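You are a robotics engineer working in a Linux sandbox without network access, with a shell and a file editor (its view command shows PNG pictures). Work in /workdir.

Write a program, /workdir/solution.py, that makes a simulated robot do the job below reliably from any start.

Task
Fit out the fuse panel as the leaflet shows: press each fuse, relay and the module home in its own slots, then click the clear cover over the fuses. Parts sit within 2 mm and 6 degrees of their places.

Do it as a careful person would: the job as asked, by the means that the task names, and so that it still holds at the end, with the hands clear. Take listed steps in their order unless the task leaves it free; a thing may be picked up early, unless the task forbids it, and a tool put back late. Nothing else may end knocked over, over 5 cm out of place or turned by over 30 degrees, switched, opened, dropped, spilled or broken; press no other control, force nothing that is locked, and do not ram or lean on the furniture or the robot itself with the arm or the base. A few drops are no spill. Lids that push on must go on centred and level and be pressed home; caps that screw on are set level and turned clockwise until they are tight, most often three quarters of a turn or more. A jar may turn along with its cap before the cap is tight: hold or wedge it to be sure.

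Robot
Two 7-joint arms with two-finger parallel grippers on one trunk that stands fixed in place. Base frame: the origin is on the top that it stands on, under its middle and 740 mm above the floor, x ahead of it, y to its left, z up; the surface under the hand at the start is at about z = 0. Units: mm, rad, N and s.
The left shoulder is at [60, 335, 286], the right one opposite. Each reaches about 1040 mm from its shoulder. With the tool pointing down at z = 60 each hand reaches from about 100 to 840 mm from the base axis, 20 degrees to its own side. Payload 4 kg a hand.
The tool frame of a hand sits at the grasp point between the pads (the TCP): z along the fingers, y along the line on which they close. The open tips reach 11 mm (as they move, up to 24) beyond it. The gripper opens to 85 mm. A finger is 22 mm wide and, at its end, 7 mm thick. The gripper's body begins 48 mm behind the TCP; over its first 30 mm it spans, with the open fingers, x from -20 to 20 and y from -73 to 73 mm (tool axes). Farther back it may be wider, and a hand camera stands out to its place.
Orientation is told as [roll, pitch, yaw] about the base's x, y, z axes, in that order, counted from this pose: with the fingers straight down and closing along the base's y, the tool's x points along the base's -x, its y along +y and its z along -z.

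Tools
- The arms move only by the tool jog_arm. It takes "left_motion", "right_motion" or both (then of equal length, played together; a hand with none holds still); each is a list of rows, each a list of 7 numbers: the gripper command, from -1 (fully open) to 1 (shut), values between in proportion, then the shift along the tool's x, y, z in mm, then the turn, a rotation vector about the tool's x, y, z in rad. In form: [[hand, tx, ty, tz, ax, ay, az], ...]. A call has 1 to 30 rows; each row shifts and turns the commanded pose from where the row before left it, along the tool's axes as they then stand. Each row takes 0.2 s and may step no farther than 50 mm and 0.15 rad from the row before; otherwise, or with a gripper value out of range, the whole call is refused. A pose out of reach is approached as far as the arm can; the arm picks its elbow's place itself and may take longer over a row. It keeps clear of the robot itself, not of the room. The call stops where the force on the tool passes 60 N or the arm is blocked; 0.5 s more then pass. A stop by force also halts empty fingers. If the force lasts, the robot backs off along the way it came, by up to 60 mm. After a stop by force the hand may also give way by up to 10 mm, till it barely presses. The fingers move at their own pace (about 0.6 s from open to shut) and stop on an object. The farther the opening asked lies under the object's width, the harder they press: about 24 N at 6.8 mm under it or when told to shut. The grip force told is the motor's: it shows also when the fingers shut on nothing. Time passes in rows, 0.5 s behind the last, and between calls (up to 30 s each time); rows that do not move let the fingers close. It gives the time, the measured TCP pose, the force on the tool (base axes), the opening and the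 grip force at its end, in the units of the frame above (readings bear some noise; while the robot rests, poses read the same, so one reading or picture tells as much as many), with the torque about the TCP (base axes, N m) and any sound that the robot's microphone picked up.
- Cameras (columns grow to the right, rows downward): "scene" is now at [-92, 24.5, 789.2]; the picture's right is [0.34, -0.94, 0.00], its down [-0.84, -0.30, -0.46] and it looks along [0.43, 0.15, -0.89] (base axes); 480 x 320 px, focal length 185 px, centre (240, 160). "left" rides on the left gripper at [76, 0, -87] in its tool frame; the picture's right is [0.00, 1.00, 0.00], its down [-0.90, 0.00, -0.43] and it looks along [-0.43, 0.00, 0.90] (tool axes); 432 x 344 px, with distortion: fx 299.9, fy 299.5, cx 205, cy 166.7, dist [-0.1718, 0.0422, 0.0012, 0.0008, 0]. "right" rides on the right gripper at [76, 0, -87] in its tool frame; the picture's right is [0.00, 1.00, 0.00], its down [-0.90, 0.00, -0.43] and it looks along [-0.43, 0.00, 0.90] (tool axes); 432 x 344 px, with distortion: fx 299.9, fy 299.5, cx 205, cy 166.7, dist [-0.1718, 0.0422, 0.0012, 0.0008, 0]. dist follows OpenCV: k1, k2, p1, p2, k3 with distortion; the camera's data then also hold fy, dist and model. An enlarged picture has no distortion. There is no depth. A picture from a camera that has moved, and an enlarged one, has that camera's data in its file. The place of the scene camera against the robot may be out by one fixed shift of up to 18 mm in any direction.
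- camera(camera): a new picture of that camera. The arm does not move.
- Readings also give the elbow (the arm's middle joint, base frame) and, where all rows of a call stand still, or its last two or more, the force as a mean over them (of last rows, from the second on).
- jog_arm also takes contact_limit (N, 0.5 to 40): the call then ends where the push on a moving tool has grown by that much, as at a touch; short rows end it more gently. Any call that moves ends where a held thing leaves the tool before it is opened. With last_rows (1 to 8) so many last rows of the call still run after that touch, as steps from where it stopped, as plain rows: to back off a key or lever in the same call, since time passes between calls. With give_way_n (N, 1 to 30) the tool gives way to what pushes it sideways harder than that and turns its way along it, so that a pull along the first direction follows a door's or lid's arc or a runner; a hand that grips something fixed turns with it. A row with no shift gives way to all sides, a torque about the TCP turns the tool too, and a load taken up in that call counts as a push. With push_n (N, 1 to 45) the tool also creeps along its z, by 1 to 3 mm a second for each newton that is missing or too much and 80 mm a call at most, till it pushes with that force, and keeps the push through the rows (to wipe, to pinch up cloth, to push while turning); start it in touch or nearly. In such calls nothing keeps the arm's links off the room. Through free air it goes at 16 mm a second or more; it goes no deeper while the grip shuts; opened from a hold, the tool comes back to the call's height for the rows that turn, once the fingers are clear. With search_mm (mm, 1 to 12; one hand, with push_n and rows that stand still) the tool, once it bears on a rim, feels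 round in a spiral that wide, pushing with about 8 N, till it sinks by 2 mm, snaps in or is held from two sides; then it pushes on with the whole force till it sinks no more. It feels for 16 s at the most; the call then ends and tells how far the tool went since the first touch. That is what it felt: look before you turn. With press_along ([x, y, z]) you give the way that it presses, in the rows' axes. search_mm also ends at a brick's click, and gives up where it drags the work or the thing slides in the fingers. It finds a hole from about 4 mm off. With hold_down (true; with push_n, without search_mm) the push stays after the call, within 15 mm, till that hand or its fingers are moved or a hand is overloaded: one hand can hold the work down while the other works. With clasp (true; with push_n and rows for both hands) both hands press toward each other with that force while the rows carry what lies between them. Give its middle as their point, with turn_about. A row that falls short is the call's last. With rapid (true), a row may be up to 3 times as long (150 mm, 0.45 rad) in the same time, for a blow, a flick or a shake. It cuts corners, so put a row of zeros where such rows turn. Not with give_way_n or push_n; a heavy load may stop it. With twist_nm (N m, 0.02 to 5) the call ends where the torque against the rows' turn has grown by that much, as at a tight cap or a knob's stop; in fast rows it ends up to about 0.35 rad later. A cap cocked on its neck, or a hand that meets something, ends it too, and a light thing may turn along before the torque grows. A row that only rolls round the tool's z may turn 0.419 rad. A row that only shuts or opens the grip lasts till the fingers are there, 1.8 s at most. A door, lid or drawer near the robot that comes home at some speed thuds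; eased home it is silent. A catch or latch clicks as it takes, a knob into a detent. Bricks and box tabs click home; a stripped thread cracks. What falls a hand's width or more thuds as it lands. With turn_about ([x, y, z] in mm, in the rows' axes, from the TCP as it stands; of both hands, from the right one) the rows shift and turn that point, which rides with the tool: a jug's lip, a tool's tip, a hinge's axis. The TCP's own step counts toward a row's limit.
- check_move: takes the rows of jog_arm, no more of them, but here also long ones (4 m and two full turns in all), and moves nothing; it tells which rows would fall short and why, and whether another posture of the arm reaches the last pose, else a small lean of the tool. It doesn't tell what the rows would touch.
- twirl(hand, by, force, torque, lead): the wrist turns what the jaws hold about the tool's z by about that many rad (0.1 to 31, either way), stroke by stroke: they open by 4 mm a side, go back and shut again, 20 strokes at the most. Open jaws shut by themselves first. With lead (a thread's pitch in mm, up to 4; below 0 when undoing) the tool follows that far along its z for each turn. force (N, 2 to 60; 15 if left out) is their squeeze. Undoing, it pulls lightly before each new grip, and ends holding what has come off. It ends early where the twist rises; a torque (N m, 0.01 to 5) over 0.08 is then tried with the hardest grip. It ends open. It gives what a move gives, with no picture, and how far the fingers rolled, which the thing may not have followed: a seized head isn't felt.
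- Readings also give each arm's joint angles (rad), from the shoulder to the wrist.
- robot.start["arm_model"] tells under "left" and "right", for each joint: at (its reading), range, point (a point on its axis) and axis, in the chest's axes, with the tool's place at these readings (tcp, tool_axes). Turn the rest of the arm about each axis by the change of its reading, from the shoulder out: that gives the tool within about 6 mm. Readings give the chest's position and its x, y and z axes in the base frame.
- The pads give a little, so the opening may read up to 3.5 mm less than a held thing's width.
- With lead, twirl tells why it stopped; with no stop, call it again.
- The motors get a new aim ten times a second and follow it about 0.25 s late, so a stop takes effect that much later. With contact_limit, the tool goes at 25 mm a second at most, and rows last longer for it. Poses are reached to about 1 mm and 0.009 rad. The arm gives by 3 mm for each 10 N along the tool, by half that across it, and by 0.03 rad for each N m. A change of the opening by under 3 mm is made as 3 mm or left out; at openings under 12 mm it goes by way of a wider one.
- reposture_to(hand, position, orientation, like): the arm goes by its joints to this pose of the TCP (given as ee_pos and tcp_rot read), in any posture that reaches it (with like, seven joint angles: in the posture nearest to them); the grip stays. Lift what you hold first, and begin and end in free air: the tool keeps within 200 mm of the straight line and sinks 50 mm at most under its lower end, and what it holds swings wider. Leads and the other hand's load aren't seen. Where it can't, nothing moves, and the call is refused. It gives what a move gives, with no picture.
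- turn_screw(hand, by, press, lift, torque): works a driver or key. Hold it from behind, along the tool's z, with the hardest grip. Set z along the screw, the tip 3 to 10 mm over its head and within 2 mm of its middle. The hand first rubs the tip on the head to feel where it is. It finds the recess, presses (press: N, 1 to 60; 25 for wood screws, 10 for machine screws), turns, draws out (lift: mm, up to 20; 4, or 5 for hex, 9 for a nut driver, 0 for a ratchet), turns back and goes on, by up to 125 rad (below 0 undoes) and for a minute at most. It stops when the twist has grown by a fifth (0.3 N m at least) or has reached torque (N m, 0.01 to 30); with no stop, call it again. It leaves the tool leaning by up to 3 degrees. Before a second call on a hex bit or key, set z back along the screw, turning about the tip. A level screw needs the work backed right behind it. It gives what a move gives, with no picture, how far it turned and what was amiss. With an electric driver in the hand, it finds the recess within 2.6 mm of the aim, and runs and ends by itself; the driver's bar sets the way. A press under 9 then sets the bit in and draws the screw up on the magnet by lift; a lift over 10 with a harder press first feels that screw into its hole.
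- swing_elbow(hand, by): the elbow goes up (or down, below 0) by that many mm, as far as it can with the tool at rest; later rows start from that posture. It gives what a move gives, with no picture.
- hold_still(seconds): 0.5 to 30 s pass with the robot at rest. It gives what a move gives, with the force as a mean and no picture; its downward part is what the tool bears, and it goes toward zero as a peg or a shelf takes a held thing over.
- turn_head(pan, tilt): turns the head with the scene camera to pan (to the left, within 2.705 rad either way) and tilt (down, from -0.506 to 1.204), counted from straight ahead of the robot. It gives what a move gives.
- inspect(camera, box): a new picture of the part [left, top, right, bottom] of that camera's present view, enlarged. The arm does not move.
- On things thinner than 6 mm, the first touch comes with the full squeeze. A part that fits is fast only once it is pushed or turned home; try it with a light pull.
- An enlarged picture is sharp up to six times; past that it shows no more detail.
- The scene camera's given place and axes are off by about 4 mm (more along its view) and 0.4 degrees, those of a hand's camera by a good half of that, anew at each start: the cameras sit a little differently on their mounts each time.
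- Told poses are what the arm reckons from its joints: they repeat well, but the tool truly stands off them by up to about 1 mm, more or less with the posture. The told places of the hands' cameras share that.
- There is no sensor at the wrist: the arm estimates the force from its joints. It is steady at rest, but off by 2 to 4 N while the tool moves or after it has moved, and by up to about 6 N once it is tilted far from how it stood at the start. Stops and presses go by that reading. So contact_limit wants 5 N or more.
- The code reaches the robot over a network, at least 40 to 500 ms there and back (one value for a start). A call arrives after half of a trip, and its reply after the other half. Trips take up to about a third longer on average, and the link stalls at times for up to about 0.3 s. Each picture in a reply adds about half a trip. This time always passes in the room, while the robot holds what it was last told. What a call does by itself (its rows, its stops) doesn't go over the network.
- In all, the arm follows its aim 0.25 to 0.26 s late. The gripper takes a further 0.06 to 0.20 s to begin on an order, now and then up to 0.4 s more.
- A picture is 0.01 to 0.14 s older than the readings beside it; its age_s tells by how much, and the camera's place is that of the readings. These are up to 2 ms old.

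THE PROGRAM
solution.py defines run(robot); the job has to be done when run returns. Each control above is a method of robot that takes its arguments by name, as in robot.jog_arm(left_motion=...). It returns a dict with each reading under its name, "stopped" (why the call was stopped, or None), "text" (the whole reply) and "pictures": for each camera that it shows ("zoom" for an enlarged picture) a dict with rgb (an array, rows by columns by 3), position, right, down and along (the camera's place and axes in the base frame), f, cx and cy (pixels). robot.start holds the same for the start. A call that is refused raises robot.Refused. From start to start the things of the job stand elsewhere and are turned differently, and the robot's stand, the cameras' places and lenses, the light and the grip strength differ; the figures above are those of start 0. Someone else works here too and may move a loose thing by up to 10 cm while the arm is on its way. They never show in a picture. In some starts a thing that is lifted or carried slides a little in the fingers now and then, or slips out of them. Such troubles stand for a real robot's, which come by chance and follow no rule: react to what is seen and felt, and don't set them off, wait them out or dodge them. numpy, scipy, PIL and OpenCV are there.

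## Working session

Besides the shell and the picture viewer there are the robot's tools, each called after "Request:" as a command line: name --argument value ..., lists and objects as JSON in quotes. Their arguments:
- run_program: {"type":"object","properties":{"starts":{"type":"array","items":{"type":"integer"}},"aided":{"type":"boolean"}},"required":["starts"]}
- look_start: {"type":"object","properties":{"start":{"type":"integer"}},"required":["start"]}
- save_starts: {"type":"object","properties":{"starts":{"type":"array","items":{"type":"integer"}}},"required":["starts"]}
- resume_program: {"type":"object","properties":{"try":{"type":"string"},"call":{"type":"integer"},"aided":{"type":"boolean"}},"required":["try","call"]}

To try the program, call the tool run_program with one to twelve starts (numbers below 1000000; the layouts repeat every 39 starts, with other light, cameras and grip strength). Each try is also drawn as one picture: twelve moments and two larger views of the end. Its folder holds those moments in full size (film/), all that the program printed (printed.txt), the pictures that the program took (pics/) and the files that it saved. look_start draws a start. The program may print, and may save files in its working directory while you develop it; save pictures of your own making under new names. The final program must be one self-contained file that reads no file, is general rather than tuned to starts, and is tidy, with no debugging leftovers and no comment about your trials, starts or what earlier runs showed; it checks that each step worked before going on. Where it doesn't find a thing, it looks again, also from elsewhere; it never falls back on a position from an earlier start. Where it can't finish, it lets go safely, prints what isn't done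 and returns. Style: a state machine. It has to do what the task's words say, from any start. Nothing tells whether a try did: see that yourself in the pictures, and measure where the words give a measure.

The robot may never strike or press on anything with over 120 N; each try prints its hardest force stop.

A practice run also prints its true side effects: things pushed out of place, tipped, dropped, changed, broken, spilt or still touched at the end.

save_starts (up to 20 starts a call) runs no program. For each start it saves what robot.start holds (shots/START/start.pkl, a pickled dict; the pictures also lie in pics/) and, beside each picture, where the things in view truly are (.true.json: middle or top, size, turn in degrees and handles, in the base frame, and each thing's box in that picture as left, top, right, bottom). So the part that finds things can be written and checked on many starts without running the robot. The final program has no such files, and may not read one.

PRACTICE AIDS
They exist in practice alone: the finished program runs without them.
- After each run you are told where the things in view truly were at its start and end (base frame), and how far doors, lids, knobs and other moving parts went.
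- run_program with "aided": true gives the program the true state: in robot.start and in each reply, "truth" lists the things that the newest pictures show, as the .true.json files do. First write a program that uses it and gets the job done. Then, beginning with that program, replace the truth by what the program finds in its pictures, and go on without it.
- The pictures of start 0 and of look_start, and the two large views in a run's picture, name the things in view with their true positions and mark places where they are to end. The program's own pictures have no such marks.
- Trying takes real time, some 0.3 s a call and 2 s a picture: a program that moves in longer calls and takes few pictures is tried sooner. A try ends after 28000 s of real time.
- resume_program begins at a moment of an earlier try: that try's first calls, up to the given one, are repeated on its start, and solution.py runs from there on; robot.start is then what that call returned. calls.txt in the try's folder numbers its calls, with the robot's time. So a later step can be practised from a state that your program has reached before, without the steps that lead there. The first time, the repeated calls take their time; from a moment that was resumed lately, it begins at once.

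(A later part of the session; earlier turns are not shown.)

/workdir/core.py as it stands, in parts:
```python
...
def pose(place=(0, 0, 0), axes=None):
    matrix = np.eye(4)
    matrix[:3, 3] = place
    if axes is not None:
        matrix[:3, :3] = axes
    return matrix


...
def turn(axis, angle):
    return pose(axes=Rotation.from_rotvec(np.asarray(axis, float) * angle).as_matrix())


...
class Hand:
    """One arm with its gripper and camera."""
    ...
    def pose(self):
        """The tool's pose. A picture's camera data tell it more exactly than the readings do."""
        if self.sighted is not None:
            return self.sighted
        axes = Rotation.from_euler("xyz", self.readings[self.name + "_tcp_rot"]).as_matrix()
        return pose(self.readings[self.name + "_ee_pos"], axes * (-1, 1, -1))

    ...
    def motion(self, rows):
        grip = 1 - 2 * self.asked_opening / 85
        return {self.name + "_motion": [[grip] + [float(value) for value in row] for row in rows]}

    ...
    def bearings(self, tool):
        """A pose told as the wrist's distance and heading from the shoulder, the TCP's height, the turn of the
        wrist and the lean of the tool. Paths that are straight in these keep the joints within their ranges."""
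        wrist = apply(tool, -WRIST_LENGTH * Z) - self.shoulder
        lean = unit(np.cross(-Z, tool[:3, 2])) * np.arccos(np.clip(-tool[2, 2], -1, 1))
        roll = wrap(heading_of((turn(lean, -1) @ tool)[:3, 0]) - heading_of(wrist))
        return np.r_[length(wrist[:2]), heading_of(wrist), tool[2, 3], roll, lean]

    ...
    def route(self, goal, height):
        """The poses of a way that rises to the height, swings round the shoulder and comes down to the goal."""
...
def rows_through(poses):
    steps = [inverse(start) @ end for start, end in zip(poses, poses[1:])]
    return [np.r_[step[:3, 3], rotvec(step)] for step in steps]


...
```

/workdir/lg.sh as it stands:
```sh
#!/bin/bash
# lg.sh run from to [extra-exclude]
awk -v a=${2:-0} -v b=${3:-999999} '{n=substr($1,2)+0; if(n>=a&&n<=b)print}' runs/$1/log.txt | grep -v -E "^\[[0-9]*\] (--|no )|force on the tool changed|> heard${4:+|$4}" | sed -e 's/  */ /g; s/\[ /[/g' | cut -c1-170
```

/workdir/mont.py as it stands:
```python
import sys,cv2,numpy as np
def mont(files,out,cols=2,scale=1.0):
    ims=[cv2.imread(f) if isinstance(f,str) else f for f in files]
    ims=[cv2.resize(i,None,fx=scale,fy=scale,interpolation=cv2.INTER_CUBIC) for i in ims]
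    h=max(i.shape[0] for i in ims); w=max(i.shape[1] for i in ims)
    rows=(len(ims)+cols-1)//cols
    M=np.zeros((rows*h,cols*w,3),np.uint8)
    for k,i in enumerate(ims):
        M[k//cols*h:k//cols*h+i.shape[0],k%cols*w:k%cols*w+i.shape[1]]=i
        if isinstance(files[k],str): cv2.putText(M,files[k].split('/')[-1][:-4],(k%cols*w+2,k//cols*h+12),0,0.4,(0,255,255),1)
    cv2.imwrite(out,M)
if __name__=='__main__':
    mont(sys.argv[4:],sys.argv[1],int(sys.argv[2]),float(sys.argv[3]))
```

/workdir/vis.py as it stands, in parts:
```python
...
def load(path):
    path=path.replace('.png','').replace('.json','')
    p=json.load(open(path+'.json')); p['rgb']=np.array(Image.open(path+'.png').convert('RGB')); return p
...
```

```bash
cd /workdir && f(){ n=$(grep "$2" runs/$1/log.txt | head -1 | sed 's/^\[\([0-9]*\)\].*/\1/'); ./lg.sh $1 $((n-$3)) $((n+$4)) "$5"; echo; }; f 020_start10 "SETBACK red" 30 0 'blocked'; f 020_start10 "SETBACK blue" 12 45 'blocked|pads'; f 020_start1 "made out" 22 25 'blocked'; f 020_start1 "SETBACK flasher" 22 0 'xxx'; grep -h "own c=" runs/020_*/log.txt | sed 's/.*c=\([0-9.]*\)\/\([0-9.]*\).*/\1 \2/' | awk '{printf "%.2f ", $1/($2+1e-6)}'
```

```text
[84] width 18.5 [1. -2.2 0.9] 26.6
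[88] held right red [2.25 0.47 171. ] #22 s=0.85 k=0.82 [-1.05 -0. -0.92 0.01 0.48 0.01]
[93] taker pads #23 s=0.88 k=0.00 [0.11 -0.38 0.79 0. -0.02 -0.01]
[93] giver pads #24 s=0.61 k=0.00 [-0.17 0.29 0.03 -0.01 -0. 0. ]
[93] held right red [1.56 0.53 144. ] #25 s=0.82 k=0.82 [1.08 -0. 0.87 -0.03 -0.81 -0.06]
[95] taken 5.5 None 5.2 [0.5 -1.7 3.2] [0. -1.7 -0.5]
[99] taker pads #26 s=0.60 k=0.00 [0.27 0.61 -1.32 -0. 0. 0. ]
[99] held left red [2.5 0.61 98. ] #27 s=0.68 k=0.84 [0.13 -0.37 -3.88 0.2 0.02 0.05]
[99] own ref c=0.77 #28 s=0.70 k=0.30 [0.07 0.27 2.13 -1.2 -0.02 0.02]
[105] own c=0.60/0.77 #29 s=0.61 k=0.20 [0. 0. 0. 0. 0. 0.]
[106] panel #30 s=0.85 k=0.80 [-0.14 0.78 -0.01 0. -0.01 0.01]
[108] own c=0.56/0.77 #31 s=0.60 k=0.21 [0. 0. 0. 0. 0. 0.]
[109] panel #32 s=0.84 k=0.78 [0.18 0.13 0.02 0. -0.01 -0. ]
[110] SETBACK red fuse (LAMP 10) plug the part sits badly in the fingers

[339] push 25 [-0.69 -0.1 -0.25] [0.2 -5.7 23.4] ['snap']
[341] pressed 0.35 ['snap']
[341] ===== blue fuse (IGN 15)
[342] grasp right fetch 7.17 18.3 30.3 0.35
[345] above #85 s=0.85 k=0.94 [0.16 0.82 -0.35 0.49 -2. -0.21]
[350] width 14.3 [-0.9 -3.2 3.3] 26.7
[351] SETBACK blue fuse (IGN 15) pick the fingers did not shut on the part
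[353] ===== blue fuse (IGN 15)
[361] FOUND fuse blue [219.72 0.64 221. ] p=1.18 [155. 427. 3.] #86 s=0.76 k=0.79 [158.46 421.59 3.68 -92.79 53.83 88.43]
[364] grasp right fetch 7.17 18.3 30.3 0.4
[369] above #87 s=0.85 k=0.93 [0.64 0.79 -0.17 1.4 -2.23 0.12]
[374] width 14.3 [0.3 -2.9 0.7] 27.3
[375] SETBACK blue fuse (IGN 15) pick the fingers did not shut on the part
[377] ===== blue fuse (IGN 15)
[384] FOUND fuse blue [220. 0.65 213. ] p=1.19 [155. 428. 3.] #88 s=0.76 k=0.78 [157.64 422.89 3.56 -91.7 54.45 87.86]
[387] grasp left fetch 7.17 18.3 30.3 0.3
[390] above #89 s=0.66 k=0.00 [6. 0.96 11.76 -121.56 -20.55 125.72]
[391] ===== blue fuse (IGN 15)
[394] grasp right fetch 7.77 18.3 30.3 0.32

[619] FOUND relay grey [34.29 0.08 89. ] p=0.28 [446. -147. 8.] #154 s=0.82 k=0.00 [445.96 -146.59 -4.97 1.17 -0.58 15.18]
[622] grasp right plug 0 28.0 40.0 0.38
[625] above #155 s=0.88 k=0.00 [2.26 0. 2.89 0.49 0.75 90.31]
[630] width 27.9 [1.4 -2.3 1.6] 23.5
[638] taker pads #156 s=0.45 k=0.00 [-0.7 -0.48 -1. 0. 0.02 -0. ]
[638] rolls [0.15 0.08 0.13 0.07]
[638] held right grey [34.29 0.1 71. ] #157 s=0.30 k=0.15 [1.77 -0.03 2.17 0.03 4.15 0.02]
[638] SETBACK black relay (HORN) measure the part can't be made out in the fingers
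[650] ===== black relay (HORN)
[654] FOUND relay grey [30. 0.07 90. ] p=0.36 [398. 55. 14.] #158 s=0.87 k=0.84 [387.91 44.3 11.02 41.46 100.96 101.19]
[657] grasp left offer 1 28.0 40.0 0.32
[660] above #159 s=0.06 k=0.12 [16.33 -0.99 20.17 -95.48 1.58 -3.95]
[660] SETBACK black relay (HORN) pick the part is no longer there
[662] ===== black relay (HORN)

[828] width 29.9 [-1.2 -3. 1.1] 23.0
[832] rolls [0.59 0.18 0.19 0.16 0.19 0.31 0.17 0.36 0.2 0.29 0.3 0.13]
[832] held left grey [120. 0.03 77. ] #192 s=0.53 k=0.59 [0.13 -0.57 -0.73 -0.16 -0.41 -1.37]
[832] blocked 145 18 15.98
[837] taker pads #193 s=0.00 k=0.00 [0. 0. 0. 0. 0. 0.]
[837] giver pads #194 s=0.53 k=0.00 [-0.37 -0.1 0.25 0.01 0.01 -0.07]
[837] rolls [0.58 0.22 0.22 0.2 0.37 0.35 0.21 0.38 0.21 0.37 0.23 0.17]
[837] held left grey [60. 0.01 70. ] #195 s=0.58 k=0.58 [-0.09 -0.14 -0.44 -1.75 0.05 -0.11]
[839] taken 17.0 None 29.6 [-0.6 -1.6 2.9] [0.8 -1.3 -0.2]
[843] taker pads #196 s=0.61 k=0.00 [1.62 -0.09 -0.22 -0. -0.01 0.01]
[843] rolls [0.53 0.24 0.26 0.12 0.18 0.31 0.21 0.28 0.24 0.2 0.23 0.17]
[843] held right grey [180. 0.01 97. ] #197 s=0.57 k=0.53 [2.29 -0.54 -1.21 -0.28 -1.65 -0.72]
[843] own ref c=0.87 #198 s=0.80 k=0.00 [-0.02 0.15 -0.47 0.26 0.47 -1.39]
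[846] blocked 75 18 44.05
[846] blocked 105 18 44.05
[847] unreached 145 [306.05 68.71 100.35 -14.84 -177.75 -0.13]
[848] unreached 215 [306.05 68.71 100.35 -14.84 -177.75 -0.13]
[849] unreached 300 [306.05 68.71 100.35 -14.84 -177.75 -0.13]
[849] SETBACK flasher relay plug the right hand has no way to where it is needed

0.82 0.89 0.86 0.74 0.73 0.80 0.95 0.84 0.94 0.87 0.94 0.97 0.82 0.82 0.90 0.88 1.07 1.02 0.91 0.81 0.90 1.05 0.86 0.92 1.00 0.79 0.78 0.73 1.02 1.14 1.12 0.93 1.02 0.90 0.95 0.91 0.90 0.82 0.85 0.82 1.04 1.03 0.91 0.88 0.91 0.86 0.69 0.84 0.87 0.88 1.18 1.22 0.78 0.71 0.96 0.99 0.94 0.90 0.78 0.85 1.07 1.05 1.04 1.03 1.04 0.93 0.85 0.84 0.90 0.86 0.85 0.80 0.76 0.89 0.98 1.01 0.93 0.92 1.04 0.92 0.79 0.88 1.13 1.09 1.21 1.29 
```

```bash
cd /workdir && python - <<'E'
import json,glob,numpy as np,pickle
for s in range(20):
    st=pickle.load(open(f'shots/{s}/start.pkl','rb'))
    T={}
    for f in glob.glob(f'shots/{s}/pics/*.true.json'):
        d=json.load(open(f)); d=d if isinstance(d,list) else d.get('things',d)
        for t in d: T[t['name']]=t
    r=T.get('relay holder'); 
    print(s, None if r is None else np.add(r['centre'][:2],(10,200)), st['arm_model']['left']['point'][1], end=' | ')
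    if s==2:
        p=np.add(r['centre'][:2],(10,200)); keep={k:(np.subtract(t['centre'],(*p,0)).tolist(),t['size']) for k,t in T.items()}
print(); 
for k,v in keep.items(): print(k,v)
E
```

```text
0 [274. 138.] [59.9, 335.4, 0.0] | 1 [274. 138.] [61.4, 335.2, 0.0] | 2 [274. 338.] [58.3, 335.1, 0.0] | 3 [274. 338.] [59.0, 335.3, 0.0] | 4 [224.  88.] [63.0, 334.5, 0.0] | 5 [224.  88.] [64.7, 327.4, 0.0] | 6 [274. 338.] [62.4, 334.8, 0.0] | 7 [ 224. -212.] [64.3, 333.3, 0.0] | 8 [274. 138.] [61.6, 335.1, 0.0] | 9 None [59.9, 335.4, 0.0] | 10 [274. 138.] [59.9, 335.4, 0.0] | 11 [274. 338.] [58.2, 335.1, 0.0] | 12 [224. 188.] [57.4, 334.7, 0.0] | 13 [274. 338.] [60.2, 335.4, 0.0] | 14 [274. 138.] [61.3, 335.2, 0.0] | 15 [274. 138.] [62.7, 334.7, 0.0] | 16 [274. 238.] [59.0, 335.3, 0.0] | 17 [274. 138.] [61.6, 335.1, 0.0] | 18 [274. 138.] [55.8, 333.4, 0.0] | 19 [274. 138.] [63.1, 334.4, 0.0] | 
green fuse ([95.0, 38.0, 2.0], [19.0, 5.0, 19.0])
yellow fuse ([83.0, 100.0, 2.0], [19.0, 5.0, 19.0])
blue fuse ([181.0, 111.0, 2.0], [19.0, 5.0, 19.0])
black relay ([-66.0, -338.0, 14.0], [28.0, 28.0, 37.0])
blue relay ([122.0, -38.0, 14.0], [28.0, 28.0, 37.0])
flasher relay ([-132.0, -215.0, 15.0], [31.0, 31.0, 45.0])
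ignition module ([177.0, -171.0, 12.0], [58.0, 24.0, 55.0])
input shaft ([168.0, -463.0, 59.0], [29.0, 30.0, 109.0])
red banded input gear ([38.0, -390.0, 10.0], [46.0, 46.0, 19.0])
ignition holder ([103.0, -190.0, 7.0], [88.0, 52.0, 14.0])
output shaft ([168.0, -517.0, 59.0], [22.0, 22.0, 109.0])
relay holder ([-10.0, -200.0, 7.0], [108.0, 108.0, 14.0])
yellow banded input gear ([83.0, -455.0, 10.0], [37.0, 38.0, 19.0])
fuse holder ([-6.0, 195.0, 7.0], [96.0, 116.0, 14.0])
blue banded input gear ([-7.0, -460.0, 10.0], [52.0, 52.0, 19.0])
```

```bash
cd /workdir && cat > sheet.py <<'E'
"""sheet.py run ids [run ids ...] [cols [scale]] -> v/a.png"""
import sys,glob,cv2
from mont import mont
a=sys.argv[1:]; ims=[]
while a and 'start' in a[0]:
    d=glob.glob('/workdir/runs/'+a[0])[0]
    for r in a[1].split(','):
        for i in range(int(r.split('-')[0]),int(r.split('-')[-1])+1):
            im=cv2.imread(f'{d}/n{i:03d}.jpg')
            if im is not None: ims.append(im)
    a=a[2:]
mont(ims,'/workdir/v/a.png',int(a[0]) if a else 4,float(a[1]) if len(a)>1 else 0.9)
E
python sheet.py 020_start10 27,28,85,89 020_start1 154,155,157,192,193,195,197,198
```

```text
(no output)
```

View /workdir/v/a.png

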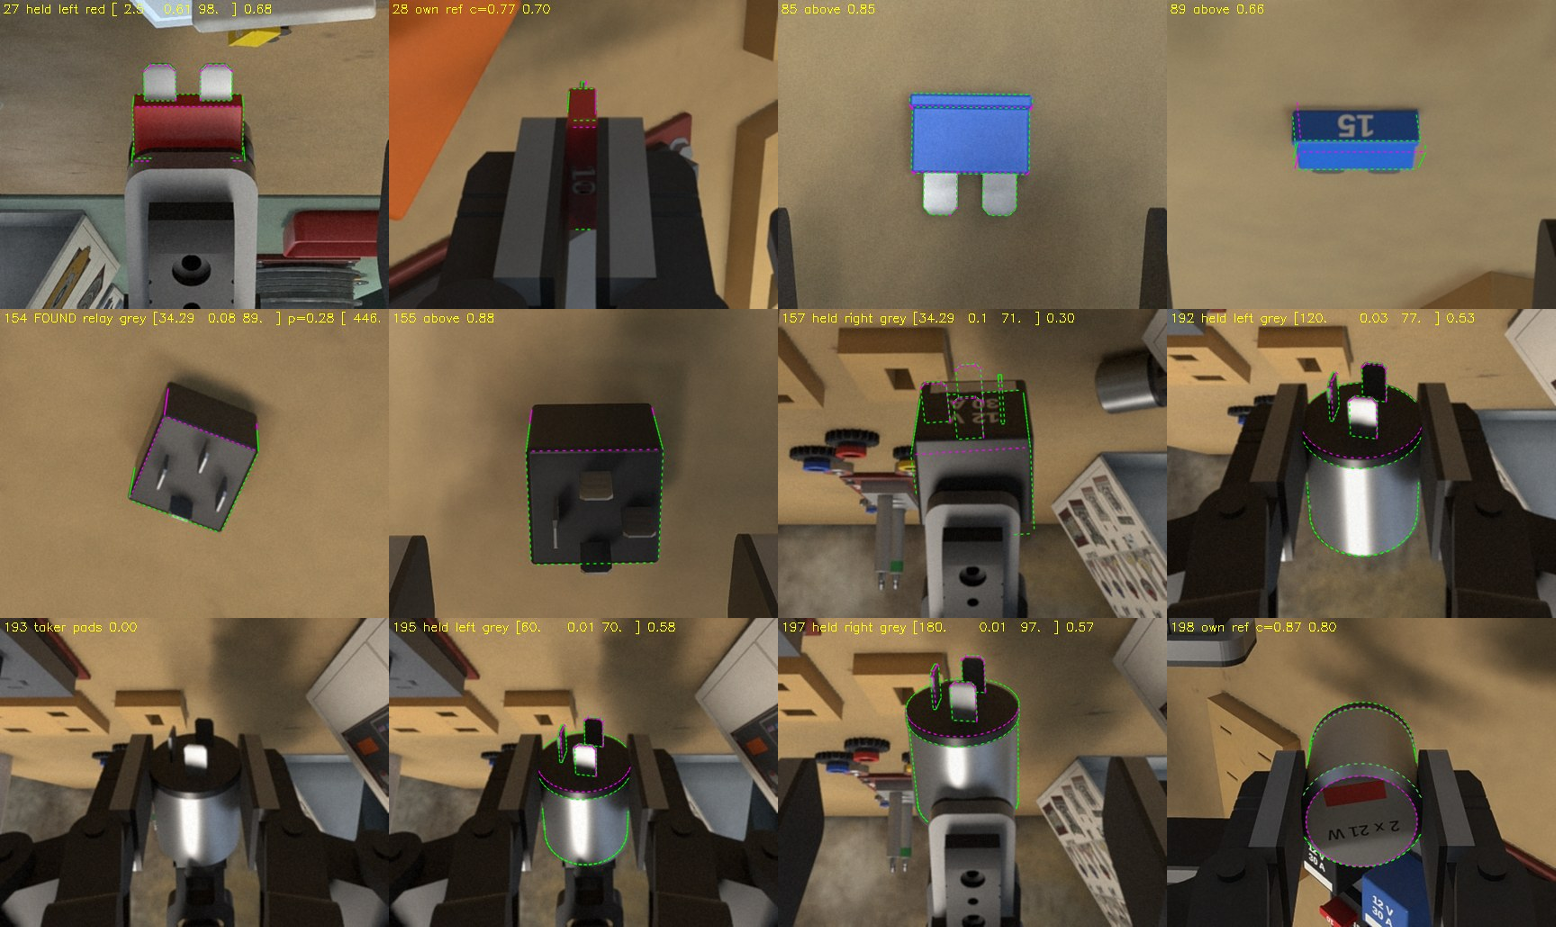

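```bash
cd /workdir
cat > solution.py <<'E'
import sys,os; sys.path.insert(0,'/workdir')
from core import *
import pickle
def run(robot):
    st=pickle.load(open('/workdir/shots/1/start.pkl','rb')); rd=dict(robot.start)
    class R:
        start=st; Refused=robot.Refused
    h=Hand(R,rd,'right'); h.asked_opening=0
    print(rd['right_joint angles'],h.bearings(h.pose))
    goal=pose((306.05,68.71,100.35))@turn(np.radians([-14.84,-177.75,-0.13]),1)
    r=h.route(goal,145); print(len(r),np.round([h.bearings(p)[3] for p in r],2))
    print(robot.check_move(**h.motion(rows_through([h.pose,*r])))['text'][:900])
E
```

```text
(no output)
```

Request:
resume_program --try "runs/020_start1" --call 846 --aided true

```text
start 1: the program ran to its end; ended at 1192 s after 1 calls; force stops 0; side effects: flasher unit is still touched; picture: runs/021_start1/film.png
truly, at the start (base frame, mm): red fuse middle [372.0, 97.0, 2.0], turned -154.0 degrees; orange fuse middle [385.0, 243.0, 2.0], turned -85.0 degrees; blue fuse middle [348.0, 468.0, 2.0], turned -121.0 degrees; purple fuse middle [423.0, 159.0, 2.0], turned -137.0 degrees; black relay middle [174.0, 266.0, 14.0], turned -60.0 degrees; blue relay middle [413.0, 45.0, 14.0], turned 172.0 degrees; black relay middle [271.0, -167.0, 14.0], turned 115.0 degrees; flasher relay middle [508.0, -54.0, 15.0], turned 127.0 degrees; ignition module middle [380.0, 315.0, 12.0], turned -96.0 degrees; fuse cover middle [24.0, 214.0, 18.0], turned -90.0 degrees; ignition holder middle [377.0, -52.0, 7.0], turned -90.0 degrees; relay holder middle [264.0, -62.0, 7.0], turned -90.0 degrees; fuse panel leaflet middle [589.0, 201.0, 133.0], turned -89.0 degrees; fuse holder middle [268.0, 333.0, 7.0], turned -90.0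 degrees; red banded input gear middle [312.0, -252.0, 10.0], turned -90.0 degrees; input shaft middle [442.0, -325.0, 59.0], turned -90.0 degrees
truly, at the end (base frame, mm): red fuse middle [260.0, 210.0, 32.0], turned 90.0 degrees; orange fuse middle [260.0, 183.0, 32.0], turned 90.0 degrees; green fuse middle [260.0, 156.0, 32.0], turned 90.0 degrees; yellow fuse middle [234.0, 210.0, 32.0], turned 90.0 degrees; blue fuse middle [234.0, 183.0, 32.0], turned 90.0 degrees; purple fuse middle [234.0, 156.0, 32.0], turned 90.0 degrees; black relay middle [307.0, 210.0, 30.0], turned -90.0 degrees; blue relay middle [307.0, 164.0, 30.0], turned -90.0 degrees; black relay middle [307.0, 118.0, 30.0], turned -90.0 degrees; flasher relay middle [414.0, 138.0, 85.0], turned 105.0 degrees; ignition module middle [249.0, 82.0, 39.0], turned -90.0 degrees; fuse cover middle [24.0, 214.0, 18.0], turned -90.0 degrees; fuse panel leaflet middle [589.0, 201.0, 133.0], turned -89.0 degrees; ignition holder middle [374.0, -53.0, 7.0], turned -89.0 degrees; relay holder middle [264.0, -62.0, 7.0], turned -90.0 degrees; fuse holder middle [268.0, 333.0, 7.0], turned -90.0 degrees
[-0.054, 1.014, -0.976, 1.927, -2.402, -0.082, 1.984] [ 4.23647266e+02  5.60404686e-01  1.06400000e+02 -5.55970347e-01
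  8.14959701e-01  9.21351997e-03 -0.00000000e+00]
7 [-0.56 -0.05  0.45  0.96  1.46  1.97  1.97]
right hand would fall short: row 5, 6, 7 (row 5: joint 7 at its end (1 is at the shoulder); short by 26.0 mm and 0.541 rad; another posture of the arm reaches the last pose)
```

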